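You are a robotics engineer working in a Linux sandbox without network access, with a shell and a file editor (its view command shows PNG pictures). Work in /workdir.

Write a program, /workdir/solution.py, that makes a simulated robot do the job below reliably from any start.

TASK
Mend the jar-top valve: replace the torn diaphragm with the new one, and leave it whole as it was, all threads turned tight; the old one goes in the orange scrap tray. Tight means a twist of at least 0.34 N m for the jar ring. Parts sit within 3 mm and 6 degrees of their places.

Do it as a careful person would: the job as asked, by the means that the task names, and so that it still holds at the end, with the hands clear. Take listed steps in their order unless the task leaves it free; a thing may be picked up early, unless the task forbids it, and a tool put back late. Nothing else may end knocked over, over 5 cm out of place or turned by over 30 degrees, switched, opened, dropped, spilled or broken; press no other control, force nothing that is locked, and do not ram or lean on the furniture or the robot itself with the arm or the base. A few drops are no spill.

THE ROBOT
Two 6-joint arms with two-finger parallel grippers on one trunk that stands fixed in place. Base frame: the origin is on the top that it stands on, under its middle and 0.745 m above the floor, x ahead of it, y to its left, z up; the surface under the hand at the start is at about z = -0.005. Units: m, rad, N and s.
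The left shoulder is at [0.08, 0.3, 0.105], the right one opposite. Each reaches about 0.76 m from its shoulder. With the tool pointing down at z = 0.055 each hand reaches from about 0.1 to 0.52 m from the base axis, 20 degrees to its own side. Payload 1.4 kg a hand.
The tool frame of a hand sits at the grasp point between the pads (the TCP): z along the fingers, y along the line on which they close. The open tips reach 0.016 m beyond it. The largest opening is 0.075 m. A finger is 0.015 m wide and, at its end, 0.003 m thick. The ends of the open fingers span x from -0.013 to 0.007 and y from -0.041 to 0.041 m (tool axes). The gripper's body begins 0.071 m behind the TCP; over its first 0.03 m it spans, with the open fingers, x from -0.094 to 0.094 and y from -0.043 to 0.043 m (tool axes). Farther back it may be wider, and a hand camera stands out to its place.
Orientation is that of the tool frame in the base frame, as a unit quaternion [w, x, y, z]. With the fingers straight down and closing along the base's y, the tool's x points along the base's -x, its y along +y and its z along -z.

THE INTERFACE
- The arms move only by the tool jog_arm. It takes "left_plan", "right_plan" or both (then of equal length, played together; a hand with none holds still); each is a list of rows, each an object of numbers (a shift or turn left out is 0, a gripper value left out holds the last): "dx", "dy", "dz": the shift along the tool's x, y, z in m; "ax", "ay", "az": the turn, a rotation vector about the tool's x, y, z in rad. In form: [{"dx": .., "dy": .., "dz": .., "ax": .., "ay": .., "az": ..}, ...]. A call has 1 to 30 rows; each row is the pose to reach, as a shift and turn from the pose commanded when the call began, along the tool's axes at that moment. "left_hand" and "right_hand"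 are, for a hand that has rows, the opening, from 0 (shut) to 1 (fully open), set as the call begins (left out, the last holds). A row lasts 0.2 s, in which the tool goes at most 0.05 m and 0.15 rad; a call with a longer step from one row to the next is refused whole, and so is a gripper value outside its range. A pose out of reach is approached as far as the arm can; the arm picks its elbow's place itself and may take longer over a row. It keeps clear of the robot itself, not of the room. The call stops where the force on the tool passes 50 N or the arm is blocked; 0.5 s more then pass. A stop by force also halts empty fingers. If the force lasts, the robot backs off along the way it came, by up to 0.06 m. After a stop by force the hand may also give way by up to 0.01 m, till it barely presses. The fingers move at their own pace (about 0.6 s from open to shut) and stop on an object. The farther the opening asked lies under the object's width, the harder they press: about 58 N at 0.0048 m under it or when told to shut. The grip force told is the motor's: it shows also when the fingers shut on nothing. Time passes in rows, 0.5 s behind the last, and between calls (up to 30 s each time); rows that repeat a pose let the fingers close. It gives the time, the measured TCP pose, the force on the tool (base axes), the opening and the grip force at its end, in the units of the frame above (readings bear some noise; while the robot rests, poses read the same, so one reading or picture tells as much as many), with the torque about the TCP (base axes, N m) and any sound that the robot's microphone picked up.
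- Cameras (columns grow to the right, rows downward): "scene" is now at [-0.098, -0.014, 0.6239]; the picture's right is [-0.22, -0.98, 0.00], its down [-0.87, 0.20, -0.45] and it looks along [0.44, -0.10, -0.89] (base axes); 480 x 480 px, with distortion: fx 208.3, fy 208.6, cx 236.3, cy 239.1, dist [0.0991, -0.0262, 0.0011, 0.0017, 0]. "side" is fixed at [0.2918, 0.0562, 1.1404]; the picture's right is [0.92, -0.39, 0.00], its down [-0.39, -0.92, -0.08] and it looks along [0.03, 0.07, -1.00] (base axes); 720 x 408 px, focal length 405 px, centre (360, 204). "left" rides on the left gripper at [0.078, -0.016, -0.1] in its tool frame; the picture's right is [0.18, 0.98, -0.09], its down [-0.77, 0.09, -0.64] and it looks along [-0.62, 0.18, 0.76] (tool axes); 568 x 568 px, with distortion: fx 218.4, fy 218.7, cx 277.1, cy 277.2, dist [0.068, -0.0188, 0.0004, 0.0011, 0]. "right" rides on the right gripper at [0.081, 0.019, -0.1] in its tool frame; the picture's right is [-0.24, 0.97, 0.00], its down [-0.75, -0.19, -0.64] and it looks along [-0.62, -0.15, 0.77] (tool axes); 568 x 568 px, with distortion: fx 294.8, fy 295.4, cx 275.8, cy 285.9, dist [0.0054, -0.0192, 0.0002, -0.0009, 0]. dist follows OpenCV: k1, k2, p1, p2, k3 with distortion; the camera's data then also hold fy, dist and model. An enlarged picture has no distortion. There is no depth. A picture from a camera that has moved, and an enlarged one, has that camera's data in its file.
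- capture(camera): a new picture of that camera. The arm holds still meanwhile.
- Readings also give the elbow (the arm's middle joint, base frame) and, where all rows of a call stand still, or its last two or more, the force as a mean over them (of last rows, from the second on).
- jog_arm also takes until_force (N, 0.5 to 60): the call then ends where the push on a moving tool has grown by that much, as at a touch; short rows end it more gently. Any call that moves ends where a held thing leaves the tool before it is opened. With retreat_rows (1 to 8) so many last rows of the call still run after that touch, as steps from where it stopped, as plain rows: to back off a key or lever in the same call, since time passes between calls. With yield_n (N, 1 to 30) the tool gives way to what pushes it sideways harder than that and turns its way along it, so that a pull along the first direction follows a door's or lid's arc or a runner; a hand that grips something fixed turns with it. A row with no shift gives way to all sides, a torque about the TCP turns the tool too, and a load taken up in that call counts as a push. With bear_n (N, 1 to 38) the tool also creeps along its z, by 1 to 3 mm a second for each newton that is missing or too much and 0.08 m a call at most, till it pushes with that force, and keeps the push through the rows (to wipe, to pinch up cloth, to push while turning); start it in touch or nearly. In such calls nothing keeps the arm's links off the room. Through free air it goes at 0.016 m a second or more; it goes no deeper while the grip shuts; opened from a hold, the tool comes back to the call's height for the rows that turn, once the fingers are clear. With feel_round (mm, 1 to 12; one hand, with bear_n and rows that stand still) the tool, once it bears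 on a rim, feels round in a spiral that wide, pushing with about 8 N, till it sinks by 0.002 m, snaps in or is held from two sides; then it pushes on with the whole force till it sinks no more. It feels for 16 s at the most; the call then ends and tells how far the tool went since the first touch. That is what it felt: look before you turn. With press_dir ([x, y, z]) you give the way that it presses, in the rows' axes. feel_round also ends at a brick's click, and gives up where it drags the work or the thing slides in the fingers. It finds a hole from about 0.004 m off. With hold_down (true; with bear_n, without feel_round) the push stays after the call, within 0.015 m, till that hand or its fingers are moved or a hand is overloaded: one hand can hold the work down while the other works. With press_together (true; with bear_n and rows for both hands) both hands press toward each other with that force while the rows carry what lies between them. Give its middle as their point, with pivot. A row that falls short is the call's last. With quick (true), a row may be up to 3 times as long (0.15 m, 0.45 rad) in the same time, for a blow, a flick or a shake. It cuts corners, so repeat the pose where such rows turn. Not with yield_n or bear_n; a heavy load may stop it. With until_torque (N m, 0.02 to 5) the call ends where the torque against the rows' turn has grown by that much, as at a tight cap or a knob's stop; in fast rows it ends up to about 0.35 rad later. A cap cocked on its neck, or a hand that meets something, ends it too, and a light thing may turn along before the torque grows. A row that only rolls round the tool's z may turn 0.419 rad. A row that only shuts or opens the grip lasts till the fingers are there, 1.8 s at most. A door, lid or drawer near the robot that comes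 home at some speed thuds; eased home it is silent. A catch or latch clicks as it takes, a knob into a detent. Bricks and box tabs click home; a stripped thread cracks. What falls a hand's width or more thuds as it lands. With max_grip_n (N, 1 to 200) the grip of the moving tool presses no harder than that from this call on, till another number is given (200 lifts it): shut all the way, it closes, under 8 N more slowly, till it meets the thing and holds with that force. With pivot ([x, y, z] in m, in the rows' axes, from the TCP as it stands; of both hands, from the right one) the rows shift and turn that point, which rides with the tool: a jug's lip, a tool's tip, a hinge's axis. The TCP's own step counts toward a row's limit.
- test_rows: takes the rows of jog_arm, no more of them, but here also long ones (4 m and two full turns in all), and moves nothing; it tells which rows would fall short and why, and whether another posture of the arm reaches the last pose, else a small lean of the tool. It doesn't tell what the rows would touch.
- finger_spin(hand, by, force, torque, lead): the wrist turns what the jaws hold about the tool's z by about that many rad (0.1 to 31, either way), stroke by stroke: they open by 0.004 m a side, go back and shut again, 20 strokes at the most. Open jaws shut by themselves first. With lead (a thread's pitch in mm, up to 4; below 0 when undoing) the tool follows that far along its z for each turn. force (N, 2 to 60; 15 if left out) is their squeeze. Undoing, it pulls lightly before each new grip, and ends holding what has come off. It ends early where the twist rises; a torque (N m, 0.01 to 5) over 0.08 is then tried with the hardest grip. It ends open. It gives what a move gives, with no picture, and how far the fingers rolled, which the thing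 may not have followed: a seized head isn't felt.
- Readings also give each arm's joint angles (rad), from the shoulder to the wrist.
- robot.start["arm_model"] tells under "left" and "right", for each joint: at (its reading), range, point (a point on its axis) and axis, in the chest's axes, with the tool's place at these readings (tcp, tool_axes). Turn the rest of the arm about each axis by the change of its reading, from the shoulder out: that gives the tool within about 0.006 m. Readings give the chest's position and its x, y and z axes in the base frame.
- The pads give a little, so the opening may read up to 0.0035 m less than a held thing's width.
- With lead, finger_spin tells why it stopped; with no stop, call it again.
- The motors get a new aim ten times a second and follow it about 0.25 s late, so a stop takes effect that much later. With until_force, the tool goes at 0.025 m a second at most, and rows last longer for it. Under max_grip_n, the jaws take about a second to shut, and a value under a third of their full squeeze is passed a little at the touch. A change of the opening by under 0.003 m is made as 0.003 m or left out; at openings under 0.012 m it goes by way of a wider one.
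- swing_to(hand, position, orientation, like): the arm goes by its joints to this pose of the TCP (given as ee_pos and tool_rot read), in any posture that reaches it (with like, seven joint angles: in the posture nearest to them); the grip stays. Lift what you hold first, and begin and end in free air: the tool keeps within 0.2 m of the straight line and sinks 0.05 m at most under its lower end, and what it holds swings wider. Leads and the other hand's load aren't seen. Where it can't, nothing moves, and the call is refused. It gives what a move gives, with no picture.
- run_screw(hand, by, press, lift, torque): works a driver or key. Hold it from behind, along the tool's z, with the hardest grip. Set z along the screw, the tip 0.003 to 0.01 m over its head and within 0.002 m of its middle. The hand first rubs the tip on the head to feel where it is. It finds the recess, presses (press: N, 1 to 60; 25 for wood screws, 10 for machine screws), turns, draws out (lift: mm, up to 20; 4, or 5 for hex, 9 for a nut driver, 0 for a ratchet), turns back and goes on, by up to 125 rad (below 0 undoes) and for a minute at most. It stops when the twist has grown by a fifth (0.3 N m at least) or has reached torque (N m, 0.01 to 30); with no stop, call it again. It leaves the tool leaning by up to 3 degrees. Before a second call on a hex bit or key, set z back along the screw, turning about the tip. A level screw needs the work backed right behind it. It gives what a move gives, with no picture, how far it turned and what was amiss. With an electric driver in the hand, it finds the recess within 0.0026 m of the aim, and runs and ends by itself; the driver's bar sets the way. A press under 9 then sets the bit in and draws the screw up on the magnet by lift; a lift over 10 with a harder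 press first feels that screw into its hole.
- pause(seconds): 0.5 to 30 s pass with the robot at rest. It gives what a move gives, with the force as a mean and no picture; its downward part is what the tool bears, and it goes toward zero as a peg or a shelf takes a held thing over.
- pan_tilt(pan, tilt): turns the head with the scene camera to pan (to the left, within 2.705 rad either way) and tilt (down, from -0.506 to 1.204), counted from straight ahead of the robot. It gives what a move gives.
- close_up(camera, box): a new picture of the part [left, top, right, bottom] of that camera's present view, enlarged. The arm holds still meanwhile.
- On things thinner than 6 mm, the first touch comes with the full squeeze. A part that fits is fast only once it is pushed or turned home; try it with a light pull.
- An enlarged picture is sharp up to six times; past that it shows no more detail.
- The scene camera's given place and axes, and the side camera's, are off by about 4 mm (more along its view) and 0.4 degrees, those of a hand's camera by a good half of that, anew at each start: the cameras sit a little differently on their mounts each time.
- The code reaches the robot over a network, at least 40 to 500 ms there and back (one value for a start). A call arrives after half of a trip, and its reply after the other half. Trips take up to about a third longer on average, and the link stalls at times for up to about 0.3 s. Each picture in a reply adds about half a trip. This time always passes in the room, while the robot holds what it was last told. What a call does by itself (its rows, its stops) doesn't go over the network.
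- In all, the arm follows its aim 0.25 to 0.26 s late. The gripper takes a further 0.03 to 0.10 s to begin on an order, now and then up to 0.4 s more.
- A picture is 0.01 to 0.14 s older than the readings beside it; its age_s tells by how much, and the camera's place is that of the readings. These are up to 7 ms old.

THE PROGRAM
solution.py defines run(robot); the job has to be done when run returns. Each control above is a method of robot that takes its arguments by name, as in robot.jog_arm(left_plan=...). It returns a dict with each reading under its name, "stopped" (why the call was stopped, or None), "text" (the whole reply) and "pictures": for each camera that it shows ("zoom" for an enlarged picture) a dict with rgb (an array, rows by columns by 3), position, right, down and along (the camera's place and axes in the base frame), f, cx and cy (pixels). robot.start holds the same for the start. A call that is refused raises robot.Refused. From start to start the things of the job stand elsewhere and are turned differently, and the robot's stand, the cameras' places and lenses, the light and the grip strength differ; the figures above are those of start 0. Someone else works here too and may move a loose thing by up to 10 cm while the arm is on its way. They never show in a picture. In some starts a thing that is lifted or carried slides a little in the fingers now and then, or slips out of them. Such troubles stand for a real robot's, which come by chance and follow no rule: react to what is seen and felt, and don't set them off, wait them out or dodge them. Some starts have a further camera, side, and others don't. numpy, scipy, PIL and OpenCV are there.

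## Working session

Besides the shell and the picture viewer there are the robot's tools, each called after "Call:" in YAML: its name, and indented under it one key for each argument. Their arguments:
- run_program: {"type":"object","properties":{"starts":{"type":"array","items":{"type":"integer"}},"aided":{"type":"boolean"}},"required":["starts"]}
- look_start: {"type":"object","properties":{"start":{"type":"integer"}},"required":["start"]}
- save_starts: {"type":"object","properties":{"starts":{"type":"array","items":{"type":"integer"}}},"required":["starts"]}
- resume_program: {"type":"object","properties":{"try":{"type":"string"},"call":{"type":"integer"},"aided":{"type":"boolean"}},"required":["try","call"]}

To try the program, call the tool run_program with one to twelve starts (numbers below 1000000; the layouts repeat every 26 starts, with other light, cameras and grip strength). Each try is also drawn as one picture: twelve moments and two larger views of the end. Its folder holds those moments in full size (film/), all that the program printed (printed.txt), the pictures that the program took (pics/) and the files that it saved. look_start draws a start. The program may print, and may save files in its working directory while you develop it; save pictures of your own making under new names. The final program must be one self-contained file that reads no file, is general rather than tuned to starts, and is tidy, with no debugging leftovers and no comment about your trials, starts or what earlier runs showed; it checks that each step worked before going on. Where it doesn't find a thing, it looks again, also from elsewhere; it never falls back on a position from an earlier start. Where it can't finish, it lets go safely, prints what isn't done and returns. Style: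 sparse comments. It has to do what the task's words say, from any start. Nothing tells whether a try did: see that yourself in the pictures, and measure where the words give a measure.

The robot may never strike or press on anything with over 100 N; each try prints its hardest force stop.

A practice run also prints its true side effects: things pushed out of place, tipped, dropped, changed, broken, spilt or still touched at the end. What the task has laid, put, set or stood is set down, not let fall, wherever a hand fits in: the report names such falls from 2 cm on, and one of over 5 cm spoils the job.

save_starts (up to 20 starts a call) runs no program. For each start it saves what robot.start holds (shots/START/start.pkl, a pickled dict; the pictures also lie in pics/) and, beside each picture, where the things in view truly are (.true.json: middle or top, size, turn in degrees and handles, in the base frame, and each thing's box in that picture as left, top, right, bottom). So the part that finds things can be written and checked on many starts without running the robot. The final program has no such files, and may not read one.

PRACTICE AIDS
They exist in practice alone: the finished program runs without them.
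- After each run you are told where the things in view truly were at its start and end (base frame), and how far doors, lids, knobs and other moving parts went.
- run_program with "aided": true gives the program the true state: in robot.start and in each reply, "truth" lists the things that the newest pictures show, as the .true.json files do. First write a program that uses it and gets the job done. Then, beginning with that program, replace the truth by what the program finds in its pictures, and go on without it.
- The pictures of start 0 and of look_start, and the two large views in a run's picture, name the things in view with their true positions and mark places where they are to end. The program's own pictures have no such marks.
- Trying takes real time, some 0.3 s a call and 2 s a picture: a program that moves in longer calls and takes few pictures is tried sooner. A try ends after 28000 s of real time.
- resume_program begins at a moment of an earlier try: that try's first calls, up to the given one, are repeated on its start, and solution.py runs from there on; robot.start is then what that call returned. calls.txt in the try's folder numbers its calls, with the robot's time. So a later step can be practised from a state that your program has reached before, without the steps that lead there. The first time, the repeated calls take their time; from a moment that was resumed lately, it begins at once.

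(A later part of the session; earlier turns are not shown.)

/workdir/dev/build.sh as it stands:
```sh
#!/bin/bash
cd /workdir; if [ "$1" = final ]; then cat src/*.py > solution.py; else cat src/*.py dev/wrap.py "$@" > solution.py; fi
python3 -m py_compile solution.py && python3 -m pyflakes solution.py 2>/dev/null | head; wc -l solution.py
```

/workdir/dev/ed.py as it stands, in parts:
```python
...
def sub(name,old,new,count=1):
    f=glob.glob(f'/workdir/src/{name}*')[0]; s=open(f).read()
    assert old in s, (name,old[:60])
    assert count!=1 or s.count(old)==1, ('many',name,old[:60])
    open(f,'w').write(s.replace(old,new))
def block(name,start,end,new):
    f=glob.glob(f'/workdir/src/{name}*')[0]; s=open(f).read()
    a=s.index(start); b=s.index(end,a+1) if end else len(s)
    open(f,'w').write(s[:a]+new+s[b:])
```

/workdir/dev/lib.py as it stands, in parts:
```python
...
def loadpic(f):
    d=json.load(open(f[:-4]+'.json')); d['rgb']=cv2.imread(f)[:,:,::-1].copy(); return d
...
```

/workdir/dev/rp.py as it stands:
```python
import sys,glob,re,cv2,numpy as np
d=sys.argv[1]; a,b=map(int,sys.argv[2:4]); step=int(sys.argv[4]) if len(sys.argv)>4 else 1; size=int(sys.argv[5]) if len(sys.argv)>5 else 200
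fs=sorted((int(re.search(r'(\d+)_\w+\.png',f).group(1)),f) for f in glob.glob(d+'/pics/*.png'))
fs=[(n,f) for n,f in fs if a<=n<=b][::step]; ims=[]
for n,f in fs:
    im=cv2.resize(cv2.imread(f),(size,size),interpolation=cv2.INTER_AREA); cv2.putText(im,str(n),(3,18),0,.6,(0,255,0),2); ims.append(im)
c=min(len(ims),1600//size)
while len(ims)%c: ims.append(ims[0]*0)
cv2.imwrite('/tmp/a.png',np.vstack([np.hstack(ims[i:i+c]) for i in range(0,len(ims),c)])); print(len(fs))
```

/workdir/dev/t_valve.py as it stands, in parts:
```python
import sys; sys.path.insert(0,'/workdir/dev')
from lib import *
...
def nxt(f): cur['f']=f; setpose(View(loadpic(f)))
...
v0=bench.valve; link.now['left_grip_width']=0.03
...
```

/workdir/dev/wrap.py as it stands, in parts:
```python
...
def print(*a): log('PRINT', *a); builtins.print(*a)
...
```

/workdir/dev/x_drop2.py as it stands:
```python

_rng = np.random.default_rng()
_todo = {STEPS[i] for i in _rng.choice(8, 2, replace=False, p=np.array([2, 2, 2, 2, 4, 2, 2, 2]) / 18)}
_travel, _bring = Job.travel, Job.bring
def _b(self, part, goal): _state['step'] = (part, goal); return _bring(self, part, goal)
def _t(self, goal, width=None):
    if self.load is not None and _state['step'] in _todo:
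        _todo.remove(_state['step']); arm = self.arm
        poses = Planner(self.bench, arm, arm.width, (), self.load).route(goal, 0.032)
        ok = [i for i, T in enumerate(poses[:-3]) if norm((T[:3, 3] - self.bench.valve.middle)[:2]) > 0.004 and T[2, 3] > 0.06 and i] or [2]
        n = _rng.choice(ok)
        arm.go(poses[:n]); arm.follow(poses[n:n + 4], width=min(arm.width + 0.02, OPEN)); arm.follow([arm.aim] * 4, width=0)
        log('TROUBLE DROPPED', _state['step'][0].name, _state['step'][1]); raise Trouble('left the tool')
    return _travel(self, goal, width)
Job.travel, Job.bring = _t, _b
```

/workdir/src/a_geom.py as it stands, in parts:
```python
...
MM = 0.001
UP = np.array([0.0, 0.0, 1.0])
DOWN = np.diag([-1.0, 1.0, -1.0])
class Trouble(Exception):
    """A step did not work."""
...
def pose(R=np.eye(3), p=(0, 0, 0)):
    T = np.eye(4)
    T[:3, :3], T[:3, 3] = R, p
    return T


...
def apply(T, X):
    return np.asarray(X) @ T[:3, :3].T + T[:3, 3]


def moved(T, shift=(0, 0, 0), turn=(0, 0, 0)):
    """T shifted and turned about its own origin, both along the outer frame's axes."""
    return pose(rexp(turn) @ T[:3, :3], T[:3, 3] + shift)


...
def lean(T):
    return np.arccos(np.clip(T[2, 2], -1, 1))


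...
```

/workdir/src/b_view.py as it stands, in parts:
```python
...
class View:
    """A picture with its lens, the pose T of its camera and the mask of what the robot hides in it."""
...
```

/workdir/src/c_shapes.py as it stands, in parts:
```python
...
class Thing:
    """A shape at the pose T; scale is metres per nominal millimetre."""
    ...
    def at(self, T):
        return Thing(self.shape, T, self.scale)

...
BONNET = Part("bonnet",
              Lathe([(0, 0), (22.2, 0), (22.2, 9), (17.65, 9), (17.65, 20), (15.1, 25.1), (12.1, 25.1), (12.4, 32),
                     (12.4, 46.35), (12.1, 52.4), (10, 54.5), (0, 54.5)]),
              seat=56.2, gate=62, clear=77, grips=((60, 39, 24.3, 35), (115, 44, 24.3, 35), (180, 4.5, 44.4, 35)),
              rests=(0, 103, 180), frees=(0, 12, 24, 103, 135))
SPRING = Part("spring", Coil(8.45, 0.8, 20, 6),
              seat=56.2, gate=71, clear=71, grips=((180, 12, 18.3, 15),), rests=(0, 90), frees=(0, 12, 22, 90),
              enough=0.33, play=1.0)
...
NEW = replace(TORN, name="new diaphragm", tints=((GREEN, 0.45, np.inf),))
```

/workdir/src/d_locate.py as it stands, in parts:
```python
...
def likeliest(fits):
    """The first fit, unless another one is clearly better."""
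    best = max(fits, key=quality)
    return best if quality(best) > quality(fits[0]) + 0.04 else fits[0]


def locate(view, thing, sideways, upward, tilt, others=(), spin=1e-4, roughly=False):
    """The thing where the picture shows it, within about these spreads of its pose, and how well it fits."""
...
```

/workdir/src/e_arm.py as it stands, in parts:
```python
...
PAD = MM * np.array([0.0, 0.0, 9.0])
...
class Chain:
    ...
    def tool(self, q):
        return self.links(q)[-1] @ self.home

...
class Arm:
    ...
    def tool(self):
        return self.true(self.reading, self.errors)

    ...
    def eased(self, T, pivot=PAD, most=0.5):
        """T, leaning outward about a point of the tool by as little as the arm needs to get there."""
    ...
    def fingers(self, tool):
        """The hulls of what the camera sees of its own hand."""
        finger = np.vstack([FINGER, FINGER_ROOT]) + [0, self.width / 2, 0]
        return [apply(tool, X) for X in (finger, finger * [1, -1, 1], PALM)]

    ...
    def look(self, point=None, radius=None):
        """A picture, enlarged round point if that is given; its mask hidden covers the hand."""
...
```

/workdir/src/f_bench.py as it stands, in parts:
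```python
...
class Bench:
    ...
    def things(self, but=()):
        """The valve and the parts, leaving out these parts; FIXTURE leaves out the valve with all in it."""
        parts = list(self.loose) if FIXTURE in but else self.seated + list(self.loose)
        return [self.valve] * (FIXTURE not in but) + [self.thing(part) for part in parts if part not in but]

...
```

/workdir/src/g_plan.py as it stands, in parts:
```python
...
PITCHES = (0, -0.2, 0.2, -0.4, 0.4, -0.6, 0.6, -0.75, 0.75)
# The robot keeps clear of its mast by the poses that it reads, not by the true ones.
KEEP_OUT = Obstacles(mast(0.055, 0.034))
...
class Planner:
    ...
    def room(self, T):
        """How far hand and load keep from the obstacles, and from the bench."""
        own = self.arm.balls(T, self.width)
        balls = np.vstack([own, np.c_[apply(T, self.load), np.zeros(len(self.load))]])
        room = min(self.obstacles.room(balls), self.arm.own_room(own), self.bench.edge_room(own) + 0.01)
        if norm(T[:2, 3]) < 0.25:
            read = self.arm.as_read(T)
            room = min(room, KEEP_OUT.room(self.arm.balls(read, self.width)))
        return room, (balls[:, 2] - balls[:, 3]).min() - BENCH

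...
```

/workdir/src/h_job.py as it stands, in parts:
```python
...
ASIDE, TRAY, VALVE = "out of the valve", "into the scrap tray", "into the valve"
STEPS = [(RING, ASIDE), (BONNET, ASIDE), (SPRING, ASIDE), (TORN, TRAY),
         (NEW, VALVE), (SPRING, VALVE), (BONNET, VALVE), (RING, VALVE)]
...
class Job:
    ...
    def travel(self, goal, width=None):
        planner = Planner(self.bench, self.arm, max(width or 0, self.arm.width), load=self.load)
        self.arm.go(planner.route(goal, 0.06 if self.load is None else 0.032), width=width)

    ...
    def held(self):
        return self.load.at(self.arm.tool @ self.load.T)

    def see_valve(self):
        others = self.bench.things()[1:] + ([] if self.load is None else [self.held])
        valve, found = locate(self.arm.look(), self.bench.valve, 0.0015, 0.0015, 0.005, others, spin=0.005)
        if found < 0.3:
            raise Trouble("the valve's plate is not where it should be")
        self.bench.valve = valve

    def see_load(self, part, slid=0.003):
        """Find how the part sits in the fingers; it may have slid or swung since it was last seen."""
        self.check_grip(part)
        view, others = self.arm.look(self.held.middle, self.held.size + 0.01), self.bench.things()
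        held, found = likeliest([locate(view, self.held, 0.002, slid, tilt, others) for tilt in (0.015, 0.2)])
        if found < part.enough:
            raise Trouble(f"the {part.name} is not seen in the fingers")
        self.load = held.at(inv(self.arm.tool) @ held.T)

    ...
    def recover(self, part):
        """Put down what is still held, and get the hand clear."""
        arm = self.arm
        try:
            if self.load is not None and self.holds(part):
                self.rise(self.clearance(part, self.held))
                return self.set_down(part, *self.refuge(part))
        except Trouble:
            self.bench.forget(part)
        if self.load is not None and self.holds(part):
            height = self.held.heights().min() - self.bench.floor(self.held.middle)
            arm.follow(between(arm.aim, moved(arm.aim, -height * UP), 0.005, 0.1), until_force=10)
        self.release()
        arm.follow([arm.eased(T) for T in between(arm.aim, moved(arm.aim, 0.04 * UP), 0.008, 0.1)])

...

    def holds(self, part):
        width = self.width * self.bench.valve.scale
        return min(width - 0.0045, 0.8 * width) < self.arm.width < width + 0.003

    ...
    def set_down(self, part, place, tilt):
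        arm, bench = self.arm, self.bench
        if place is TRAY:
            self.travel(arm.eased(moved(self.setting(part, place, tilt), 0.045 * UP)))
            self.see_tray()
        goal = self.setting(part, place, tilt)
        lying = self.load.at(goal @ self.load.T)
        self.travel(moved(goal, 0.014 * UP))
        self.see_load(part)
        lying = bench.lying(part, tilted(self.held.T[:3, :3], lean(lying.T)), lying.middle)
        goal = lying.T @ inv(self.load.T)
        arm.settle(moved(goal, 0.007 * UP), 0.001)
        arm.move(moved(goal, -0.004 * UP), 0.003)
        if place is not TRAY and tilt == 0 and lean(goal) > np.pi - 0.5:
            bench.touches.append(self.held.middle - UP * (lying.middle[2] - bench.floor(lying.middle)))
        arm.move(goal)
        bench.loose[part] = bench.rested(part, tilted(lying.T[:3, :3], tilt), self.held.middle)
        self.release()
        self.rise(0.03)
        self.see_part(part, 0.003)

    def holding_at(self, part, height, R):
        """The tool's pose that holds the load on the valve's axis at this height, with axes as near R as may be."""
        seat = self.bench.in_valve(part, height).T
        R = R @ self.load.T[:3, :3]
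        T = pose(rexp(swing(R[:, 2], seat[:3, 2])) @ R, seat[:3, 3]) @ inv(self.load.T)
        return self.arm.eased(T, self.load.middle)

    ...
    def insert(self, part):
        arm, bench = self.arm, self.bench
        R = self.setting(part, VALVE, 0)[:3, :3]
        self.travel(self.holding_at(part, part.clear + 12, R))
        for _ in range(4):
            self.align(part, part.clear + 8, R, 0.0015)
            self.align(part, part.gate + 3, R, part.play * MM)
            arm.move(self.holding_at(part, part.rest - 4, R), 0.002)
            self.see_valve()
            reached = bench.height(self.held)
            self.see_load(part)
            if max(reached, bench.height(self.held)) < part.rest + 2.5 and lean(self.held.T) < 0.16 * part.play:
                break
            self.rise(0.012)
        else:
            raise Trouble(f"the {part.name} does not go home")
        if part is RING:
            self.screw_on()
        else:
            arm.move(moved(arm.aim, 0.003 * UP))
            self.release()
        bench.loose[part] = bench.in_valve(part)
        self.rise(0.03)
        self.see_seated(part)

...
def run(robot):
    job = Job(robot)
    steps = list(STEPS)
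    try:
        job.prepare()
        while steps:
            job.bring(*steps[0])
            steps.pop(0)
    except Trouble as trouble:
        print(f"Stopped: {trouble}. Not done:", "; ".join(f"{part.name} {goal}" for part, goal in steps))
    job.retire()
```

View /tmp/a.png

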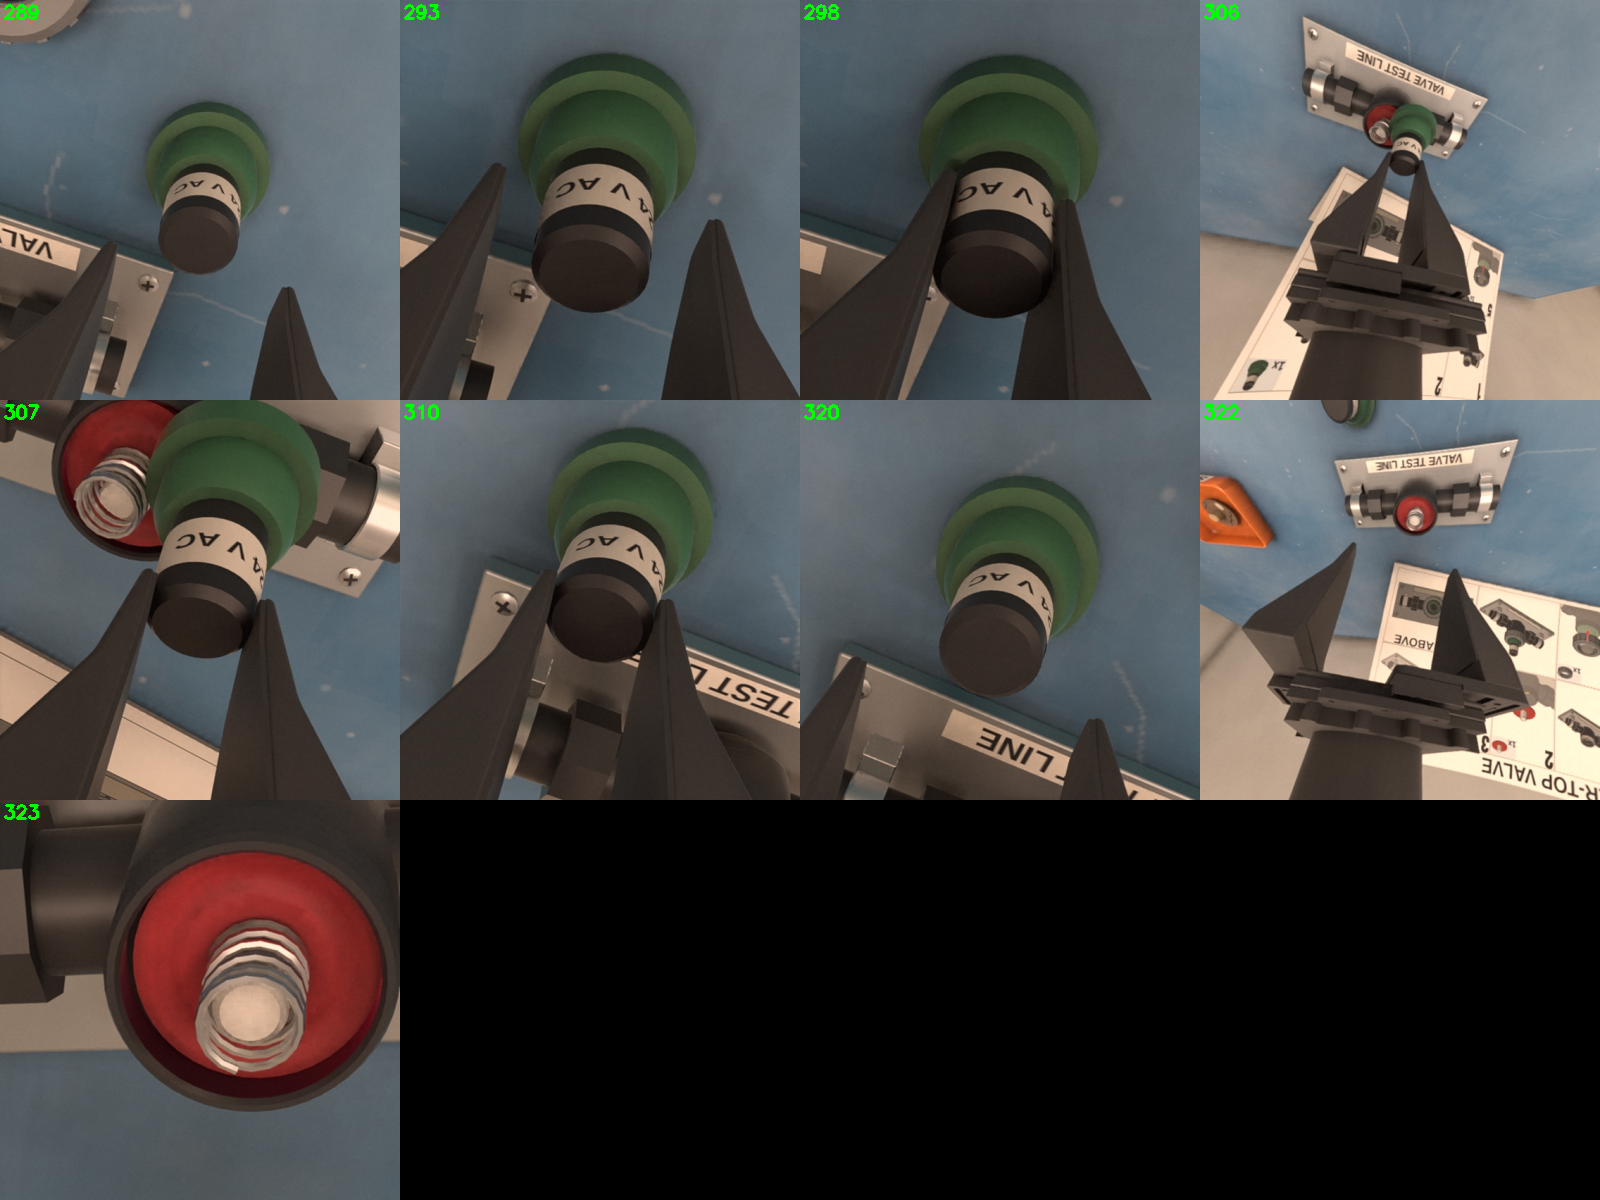

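```bash
cd /workdir && python3 dev/rp.py runs/028_start74 100 440 3 160; cp /tmp/a.png /tmp/b.png; python3 dev/rp.py runs/028_start2345 100 400 3 160
```

```text
35
30
```

View /tmp/b.png

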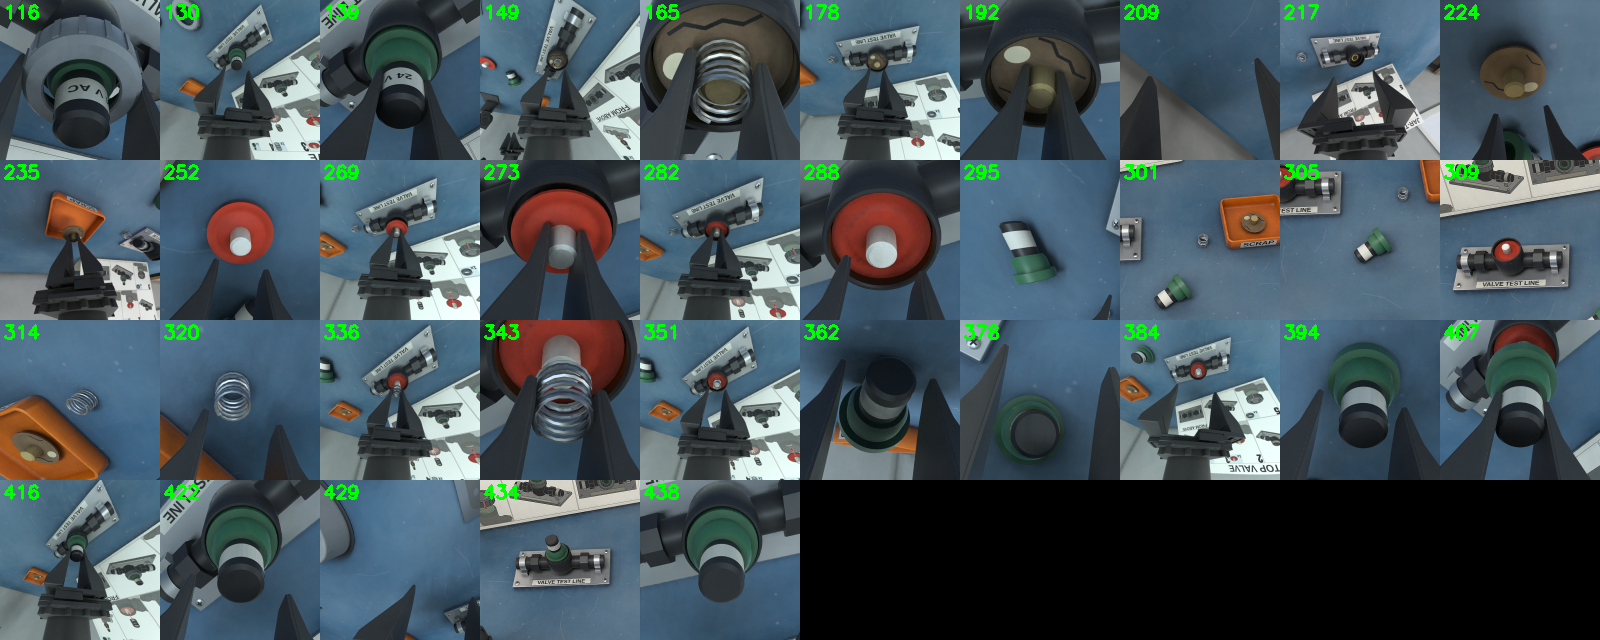

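View /tmp/a.png

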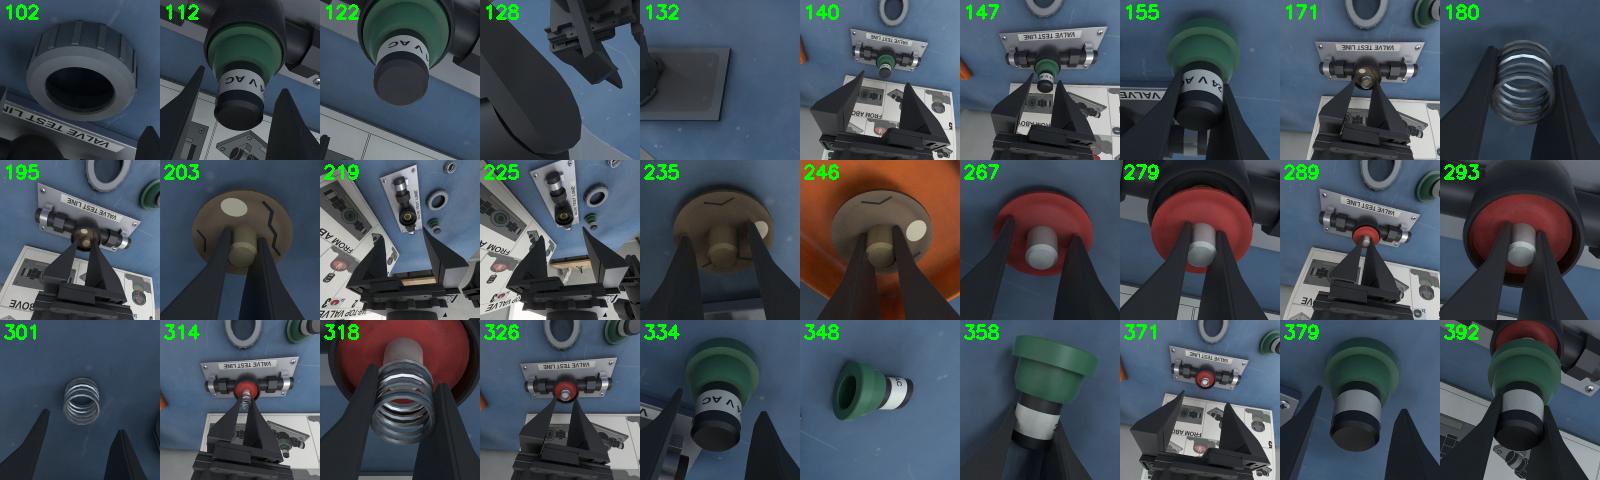

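```bash
cd /workdir && python3 dev/rp.py runs/028_start74 139 296 1 160; cp /tmp/a.png /tmp/b.png; python3 dev/rp.py runs/028_start2345 104 133 1 160; cp /tmp/a.png /tmp/c.png;  python3 dev/rp.py runs/028_start2345 330 349 1 160; python3 -c "
import cv2,numpy as np
a=[cv2.imread(f'/tmp/{n}.png') for n in 'ca']
cv2.imwrite('/tmp/a.png',np.vstack([np.pad(x,((0,0),(0,1600-x.shape[1]),(0,0))) for x in a]))"
```

```text
43
12
4
```

View /tmp/b.png

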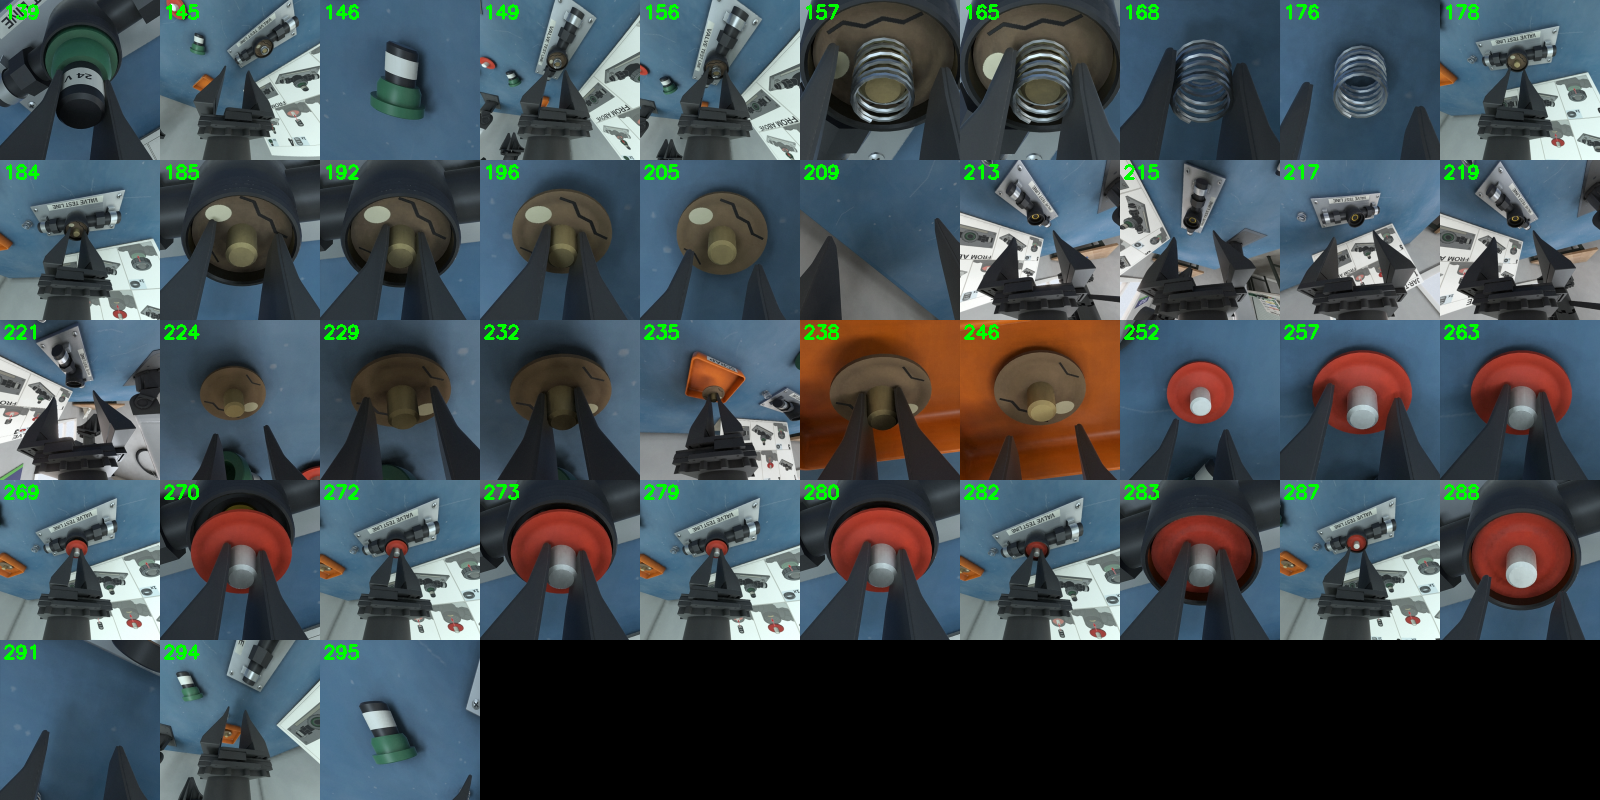

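View /tmp/a.png

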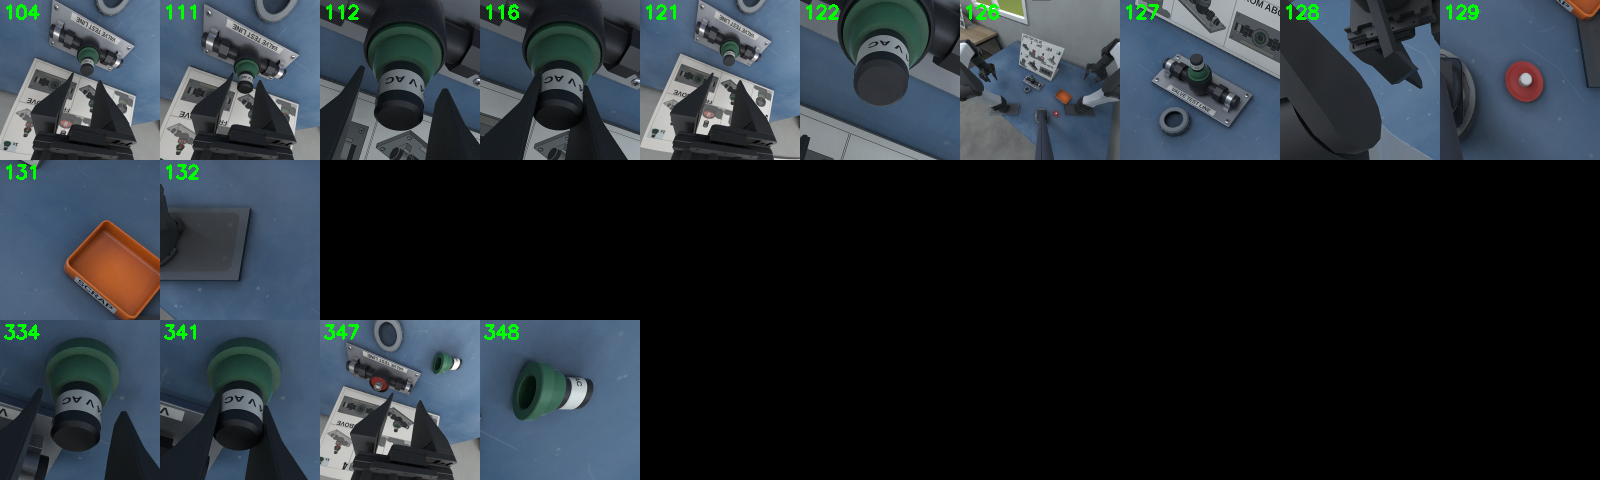

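```bash
cd /workdir && cat dev/ed.py && cat >> dev/t_valve.py <<'E'
if len(sys.argv)>4:
    bench.valve=v0; link.now['left_grip_width']=0.0215; bench.seated=[NEW,SPRING]
    load=Thing(BONNET.shape,pose(DOWN,PAD+UP*39*v0.scale),v0.scale)
    for n in (298,307,310):
        f=dict(fs)[n]; v=View(loadpic(f)); nxt(f); view=arm.look(PAD,.01); held=load.at(arm.tool@load.T)
        for drop,up,tilt in ((0,.003,.015),(0,.003,.2),(.011,.005,.1),(.011,.005,.2)):
            t0=time.time(); h,q=locate(view,held.at(moved(held.T,-drop*UP)),0.002,up,tilt,bench.things())
            print(n,drop,tilt,round(q,2),(h.middle-held.middle)/MM,np.degrees(lean(h.T)).round(1),round(time.time()-t0,2))
E
python3 dev/t_valve.py runs/028_start91234 runs/029_start91234 30 x
```

```text
import glob
def sub(name,old,new,count=1):
    f=glob.glob(f'/workdir/src/{name}*')[0]; s=open(f).read()
    assert old in s, (name,old[:60])
    assert count!=1 or s.count(old)==1, ('many',name,old[:60])
    open(f,'w').write(s.replace(old,new))
def block(name,start,end,new):
    f=glob.glob(f'/workdir/src/{name}*')[0]; s=open(f).read()
    a=s.index(start); b=s.index(end,a+1) if end else len(s)
    open(f,'w').write(s[:a]+new+s[b:])
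[ 0.27 -0.53 -0.33  0.25 -0.78 -1.46] [-4.3   2.39 -1.27] 0.0009391463647182535
30 track [ 1.16 -0.38 -0.19] 0.7 wide [ 1.18 -0.42 -0.19] 0.7 tool [344.56 130.33  92.58] [30. -2. 10. -9.  1.  2.]
298 0 0.015 0.58 [ 0.74 -0.21  0.84] 0.5 0.16
298 0 0.2 0.58 [ 0.73 -0.21  0.86] 0.5 0.17
298 0.011 0.1 0.58 [ 0.74 -0.21  0.84] 0.5 0.16
298 0.011 0.2 0.58 [ 0.74 -0.21  0.84] 0.5 0.17
307 0 0.015 0.12 [ -4.55   1.13 -11.6 ] 1.9 0.16
307 0 0.2 0.51 [ -3.79   2.06 -14.81] 12.4 0.17
307 0.011 0.1 0.52 [ -3.65   2.08 -15.11] 12.5 0.16
307 0.011 0.2 0.52 [ -3.64   2.08 -15.13] 12.5 0.17
310 0 0.015 0.13 [-2.37  2.04 -7.56] 4.6 0.16
310 0 0.2 0.57 [  1.21   0.95 -15.29] 4.0 0.17
310 0.011 0.1 0.57 [  1.29   0.95 -15.44] 4.0 0.17
310 0.011 0.2 0.57 [  1.29   0.95 -15.44] 4.0 0.17
```

```bash
cd /workdir && cat > /tmp/e.py <<'E'
import sys; sys.path.insert(0,'/workdir/dev')
from ed import *
block('h','    def see_valve(self):','    def see_load','''    def see_valve(self):
        view, others = self.arm.look(), self.bench.things()[1:] + ([] if self.load is None else [self.held])
        valve, found = likeliest([locate(view, self.bench.valve, doubt, doubt, turn, others, spin=turn)
                                  for doubt, turn in ((0.0015, 0.005), (0.007, 0.02))])
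        if found < 0.3:
            raise Trouble("the valve's plate is not where it should be")
        self.bench.valve = valve

''')
sub('h','''        held, found = likeliest([locate(view, self.held, 0.002, slid, tilt, others) for tilt in (0.015, 0.2)])
''','''        held, found = likeliest([locate(view, self.held, 0.002, upward, tilt, others)
                                 for upward, tilt in ((slid, 0.015), (1.8 * slid, 0.2))])
''')
sub('h','''        self.travel(self.holding_at(part, part.clear + 12, R))
''','''        self.travel(self.holding_at(part, part.clear + 10 + SLIDE / MM, R))
        self.see_load(part)
''')
sub('h','self.travel(moved(goal, 0.014 * UP))','self.travel(arm.eased(moved(goal, (SLIDE + 0.008) * UP), self.load.middle))')
sub('h','0.06 if self.load is None else 0.032','0.06 if self.load is None else 0.02')
sub('g','''        balls = np.vstack([own, np.c_[apply(T, self.load), np.zeros(len(self.load))]])
''','''        load = np.c_[apply(T, self.load), np.zeros(len(self.load))]
        balls = np.vstack([own, load, load - [0, 0, SLIDE, 0]])
''')
sub('g','''# The robot keeps clear''','''# The room left under a load, which may slide down in the fingers.
SLIDE = 0.016
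# The robot keeps clear''')
sub('h','''        print(f"Stopped: {trouble}. Not done:", "; ".join(f"{part.name} {goal}" for part, goal in steps))
''','''        undone = [f"{part.name} {goal}" for part, goal in STEPS
                  if (part, goal) in steps or (goal is VALVE and part not in job.bench.seated)]
        print(f"Stopped: {trouble}. Not done: {'; '.join(undone)}.")
''')
sub('h','def holds(self, part):','def holds(self):')
sub('h','self.holds(part)','self.holds()',3)
E
python3 /tmp/e.py; sed -i 's/route(goal, 0.032)/route(goal, 0.02)/' dev/x_drop2.py; dev/build.sh; grep -n "TROUBLE" runs/029*/out.txt
```

```text
1878 solution.py
```

Call:
run_program:
  starts: [91234,74,2345,1001,1002,1003,1004,1005,1006,1007,1008,1009]

```text
start 91234: the program ran to its end; ended at 625 s after 414 calls; force stops 0; side effects: none; picture: runs/030_start91234/film.png
truly, at the start (base frame, m): new diaphragm middle [0.082, -0.137, 0.006], turned 171.0 degrees; valve bonnet middle [0.353, 0.129, 0.074], turned -102.0 degrees; jar ring middle [0.353, 0.129, 0.053], turned -16.0 degrees; orange scrap tray top [0.302, -0.168, -0.001], turned -107.0 degrees; scrap tray middle [0.302, -0.168, 0.01], turned -107.0 degrees; leaflet middle [0.644, 0.199, 0.128], turned -119.0 degrees
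truly, at the end (base frame, m): new diaphragm middle [0.353, 0.13, 0.051], turned 140.0 degrees; valve bonnet middle [0.353, 0.129, 0.074], turned -102.0 degrees; jar ring middle [0.353, 0.129, 0.052], turned -110.0 degrees; torn diaphragm middle [0.303, -0.168, 0.01], turned -162.0 degrees; orange scrap tray top [0.302, -0.168, -0.001], turned -107.0 degrees; scrap tray middle [0.302, -0.168, 0.01], turned -107.0 degrees; leaflet middle [0.644, 0.199, 0.128], turned -119.0 degrees

start 74: the program ran to its end; ended at 705 s after 466 calls; force stops 0; side effects: none; picture: runs/030_start74/film.png
truly, at the start (base frame, m): new diaphragm middle [0.094, 0.05, 0.011], turned -14.0 degrees; valve bonnet middle [0.288, 0.191, 0.084], turned -87.0 degrees; jar ring middle [0.288, 0.191, 0.061], turned -87.0 degrees; orange scrap tray top [0.328, -0.122, 0.003], turned -83.0 degrees; leaflet middle [0.534, 0.251, 0.136], turned -76.0 degrees; scrap tray middle [0.328, -0.122, 0.013], turned -83.0 degrees
truly, at the end (base frame, m): new diaphragm middle [0.288, 0.192, 0.059], turned -13.0 degrees; valve bonnet middle [0.289, 0.191, 0.084], turned -87.0 degrees; jar ring middle [0.288, 0.191, 0.061], turned -131.0 degrees; torn diaphragm middle [0.327, -0.123, 0.015], turned 166.0 degrees; orange scrap tray top [0.328, -0.122, 0.003], turned -83.0 degrees; scrap tray middle [0.328, -0.122, 0.013], turned -83.0 degrees; leaflet middle [0.534, 0.251, 0.136], turned -76.0 degrees

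start 2345: the program ran to its end; ended at 709 s after 442 calls; force stops 0; side effects: none; picture: runs/030_start2345/film.png
truly, at the start (base frame, m): new diaphragm middle [0.021, -0.113, 0.004], turned -123.0 degrees; valve bonnet middle [0.318, 0.089, 0.077], turned -123.0 degrees; jar ring middle [0.318, 0.089, 0.054], turned -123.0 degrees; orange scrap tray top [0.162, -0.192, -0.004], turned -134.0 degrees; scrap tray middle [0.162, -0.192, 0.006], turned -134.0 degrees; leaflet middle [0.541, 0.036, 0.132], turned -123.0 degrees
truly, at the end (base frame, m): new diaphragm middle [0.317, 0.09, 0.053], turned -141.0 degrees; valve bonnet middle [0.317, 0.089, 0.077], turned -122.0 degrees; jar ring middle [0.318, 0.089, 0.054], turned -180.0 degrees; torn diaphragm middle [0.166, -0.192, 0.008], turned 153.0 degrees; orange scrap tray top [0.162, -0.192, -0.004], turned -134.0 degrees; scrap tray middle [0.162, -0.192, 0.006], turned -134.0 degrees

start 1001: the program ran to its end; ended at 749 s after 452 calls; force stops 0; side effects: none; picture: runs/030_start1001/film.png
truly, at the start (base frame, m): new diaphragm middle [0.243, -0.093, 0.003], turned 30.0 degrees; valve bonnet middle [0.256, 0.09, 0.075], turned -105.0 degrees; jar ring middle [0.256, 0.09, 0.053], turned -64.0 degrees; orange scrap tray top [0.194, -0.218, -0.005], turned -100.0 degrees; scrap tray middle [0.194, -0.218, 0.005], turned -100.0 degrees; leaflet middle [0.56, 0.053, 0.123], turned -114.0 degrees
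truly, at the end (base frame, m): new diaphragm middle [0.255, 0.089, 0.051], turned 45.0 degrees; valve bonnet middle [0.255, 0.089, 0.075], turned -105.0 degrees; jar ring middle [0.256, 0.09, 0.052], turned -102.0 degrees; torn diaphragm middle [0.196, -0.22, 0.007], turned -180.0 degrees; orange scrap tray top [0.194, -0.219, -0.005], turned -100.0 degrees; scrap tray middle [0.194, -0.219, 0.005], turned -100.0 degrees; leaflet middle [0.56, 0.053, 0.123], turned -114.0 degrees

start 1002: the program ran to its end; ended at 849 s after 487 calls; force stops 0; side effects: none; picture: runs/030_start1002/film.png
truly, at the start (base frame, m): new diaphragm middle [0.283, -0.348, 0.007], turned -148.0 degrees; valve bonnet middle [0.302, 0.137, 0.08], turned -85.0 degrees; jar ring middle [0.302, 0.137, 0.057], turned -85.0 degrees; orange scrap tray top [0.346, -0.161, -0.002], turned -81.0 degrees; scrap tray middle [0.346, -0.161, 0.008], turned -81.0 degrees; leaflet middle [0.495, 0.27, 0.12], turned -76.0 degrees
truly, at the end (base frame, m): new diaphragm middle [0.301, 0.137, 0.056], turned -45.0 degrees; valve bonnet middle [0.301, 0.137, 0.08], turned -85.0 degrees; jar ring middle [0.302, 0.137, 0.057], turned -82.0 degrees; torn diaphragm middle [0.344, -0.163, 0.01], turned -118.0 degrees; orange scrap tray top [0.346, -0.161, -0.002], turned -81.0 degrees; scrap tray middle [0.346, -0.161, 0.008], turned -81.0 degrees; leaflet middle [0.495, 0.27, 0.12], turned -76.0 degrees

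start 1003: the program ran to its end; ended at 610 s after 408 calls; force stops 0; side effects: none; picture: runs/030_start1003/film.png
truly, at the start (base frame, m): new diaphragm middle [0.122, 0.024, 0.003], turned -70.0 degrees; valve bonnet middle [0.225, 0.186, 0.073], turned -80.0 degrees; jar ring middle [0.225, 0.186, 0.053], turned 150.0 degrees; orange scrap tray top [0.294, -0.131, -0.004], turned -85.0 degrees; leaflet middle [0.499, 0.285, 0.135], turned -68.0 degrees; scrap tray middle [0.294, -0.131, 0.007], turned -85.0 degrees
truly, at the end (base frame, m): new diaphragm middle [0.225, 0.186, 0.05], turned -55.0 degrees; valve bonnet middle [0.226, 0.186, 0.073], turned -80.0 degrees; jar ring middle [0.225, 0.186, 0.051], turned -127.0 degrees; torn diaphragm middle [0.293, -0.133, 0.007], turned 159.0 degrees; orange scrap tray top [0.294, -0.131, -0.004], turned -85.0 degrees; leaflet middle [0.499, 0.285, 0.135], turned -68.0 degrees; scrap tray middle [0.294, -0.131, 0.007], turned -85.0 degrees

start 1004: the program ran to its end; ended at 589 s after 389 calls; force stops 0; side effects: none; picture: runs/030_start1004/film.png
truly, at the start (base frame, m): new diaphragm middle [0.152, 0.178, 0.006], turned 0.0 degrees; valve bonnet middle [0.287, 0.086, 0.077], turned -89.0 degrees; jar ring middle [0.287, 0.086, 0.054], turned -89.0 degrees; orange scrap tray top [0.314, -0.205, -0.002], turned -93.0 degrees; leaflet middle [0.509, 0.182, 0.124], turned -92.0 degrees; scrap tray middle [0.314, -0.205, 0.009], turned -93.0 degrees
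truly, at the end (base frame, m): new diaphragm middle [0.286, 0.087, 0.053], turned -44.0 degrees; valve bonnet middle [0.287, 0.086, 0.077], turned -89.0 degrees; jar ring middle [0.287, 0.086, 0.054], turned -95.0 degrees; torn diaphragm middle [0.312, -0.206, 0.01], turned -134.0 degrees; orange scrap tray top [0.314, -0.205, -0.002], turned -93.0 degrees; scrap tray middle [0.314, -0.205, 0.009], turned -93.0 degrees; leaflet middle [0.509, 0.182, 0.124], turned -92.0 degrees

start 1005: the program ran to its end; ended at 655 s after 439 calls; force stops 0; side effects: none; picture: runs/030_start1005/film.png
truly, at the start (base frame, m): new diaphragm middle [0.383, 0.154, 0.001], turned 101.0 degrees; valve bonnet middle [0.272, 0.117, 0.068], turned -95.0 degrees; jar ring middle [0.272, 0.117, 0.048], turned 26.0 degrees; orange scrap tray top [0.264, -0.177, -0.006], turned -92.0 degrees; scrap tray middle [0.264, -0.177, 0.005], turned -92.0 degrees; leaflet middle [0.559, 0.102, 0.132], turned -97.0 degrees
truly, at the end (base frame, m): new diaphragm middle [0.273, 0.117, 0.046], turned 131.0 degrees; valve bonnet middle [0.272, 0.117, 0.068], turned -96.0 degrees; jar ring middle [0.272, 0.117, 0.047], turned -70.0 degrees; torn diaphragm middle [0.265, -0.177, 0.005], turned -140.0 degrees; orange scrap tray top [0.264, -0.177, -0.006], turned -92.0 degrees; scrap tray middle [0.264, -0.177, 0.005], turned -92.0 degrees; leaflet middle [0.559, 0.102, 0.132], turned -97.0 degrees

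start 1006: the program ran to its end; ended at 596 s after 420 calls; force stops 0; side effects: none; picture: runs/030_start1006/film.png
truly, at the start (base frame, m): new diaphragm middle [0.298, 0.216, 0.011], turned 91.0 degrees; valve bonnet middle [0.281, 0.008, 0.085], turned -77.0 degrees; jar ring middle [0.281, 0.008, 0.062], turned -77.0 degrees; orange scrap tray top [0.37, -0.273, 0.002], turned -62.0 degrees; scrap tray middle [0.37, -0.273, 0.013], turned -62.0 degrees; leaflet middle [0.538, 0.187, 0.131], turned -74.0 degrees
truly, at the end (base frame, m): new diaphragm middle [0.281, 0.007, 0.06], turned 107.0 degrees; valve bonnet middle [0.281, 0.007, 0.085], turned -77.0 degrees; jar ring middle [0.281, 0.008, 0.062], turned -42.0 degrees; torn diaphragm middle [0.368, -0.275, 0.015], turned -122.0 degrees; orange scrap tray top [0.37, -0.273, 0.002], turned -62.0 degrees; scrap tray middle [0.37, -0.273, 0.013], turned -62.0 degrees; leaflet middle [0.538, 0.187, 0.131], turned -74.0 degrees

start 1007: the program ran to its end; ended at 723 s after 472 calls; force stops 0; side effects: none; picture: runs/030_start1007/film.png
truly, at the start (base frame, m): new diaphragm middle [0.234, -0.043, 0.006], turned 108.0 degrees; valve bonnet middle [0.279, 0.183, 0.081], turned -79.0 degrees; jar ring middle [0.279, 0.183, 0.057], turned -79.0 degrees; orange scrap tray top [0.353, -0.144, -0.003], turned -92.0 degrees; scrap tray middle [0.353, -0.144, 0.008], turned -92.0 degrees; leaflet middle [0.587, 0.176, 0.121], turned -59.0 degrees
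truly, at the end (base frame, m): new diaphragm middle [0.279, 0.183, 0.056], turned 122.0 degrees; valve bonnet middle [0.279, 0.183, 0.081], turned -78.0 degrees; jar ring middle [0.279, 0.183, 0.057], turned -88.0 degrees; torn diaphragm middle [0.353, -0.144, 0.01], turned -80.0 degrees; orange scrap tray top [0.353, -0.144, -0.003], turned -92.0 degrees; scrap tray middle [0.353, -0.144, 0.008], turned -92.0 degrees; leaflet middle [0.587, 0.176, 0.121], turned -59.0 degrees

start 1008: the program ran to its end; ended at 636 s after 446 calls; force stops 0; side effects: none; picture: runs/030_start1008/film.png
truly, at the start (base frame, m): new diaphragm middle [0.192, -0.139, 0.003], turned 70.0 degrees; valve bonnet middle [0.299, 0.295, 0.07], turned -89.0 degrees; jar ring middle [0.299, 0.295, 0.049], turned -24.0 degrees; orange scrap tray top [0.36, 0.089, -0.005], turned -88.0 degrees; scrap tray middle [0.36, 0.089, 0.005], turned -88.0 degrees; leaflet middle [0.635, 0.373, 0.123], turned -81.0 degrees
truly, at the end (base frame, m): new diaphragm middle [0.299, 0.295, 0.048], turned 41.0 degrees; valve bonnet middle [0.299, 0.296, 0.07], turned -88.0 degrees; jar ring middle [0.299, 0.295, 0.049], turned 69.0 degrees; torn diaphragm middle [0.359, 0.088, 0.006], turned -119.0 degrees; orange scrap tray top [0.36, 0.089, -0.005], turned -88.0 degrees; scrap tray middle [0.36, 0.089, 0.005], turned -88.0 degrees; leaflet middle [0.635, 0.373, 0.123], turned -81.0 degrees

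start 1009: the program ran to its end; ended at 619 s after 433 calls; force stops 0; side effects: none; picture: runs/030_start1009/film.png
truly, at the start (base frame, m): new diaphragm middle [0.129, 0.001, 0.005], turned 57.0 degrees; valve bonnet middle [0.337, 0.046, 0.081], turned -94.0 degrees; jar ring middle [0.337, 0.046, 0.057], turned -94.0 degrees; orange scrap tray top [0.223, -0.165, -0.004], turned -106.0 degrees; scrap tray middle [0.223, -0.165, 0.007], turned -106.0 degrees; leaflet middle [0.552, -0.033, 0.124], turned -109.0 degrees
truly, at the end (base frame, m): new diaphragm middle [0.337, 0.045, 0.056], turned 149.0 degrees; valve bonnet middle [0.336, 0.046, 0.081], turned -94.0 degrees; jar ring middle [0.337, 0.046, 0.057], turned 29.0 degrees; torn diaphragm middle [0.226, -0.164, 0.009], turned -125.0 degrees; orange scrap tray top [0.223, -0.165, -0.004], turned -106.0 degrees; scrap tray middle [0.223, -0.165, 0.007], turned -106.0 degrees
```

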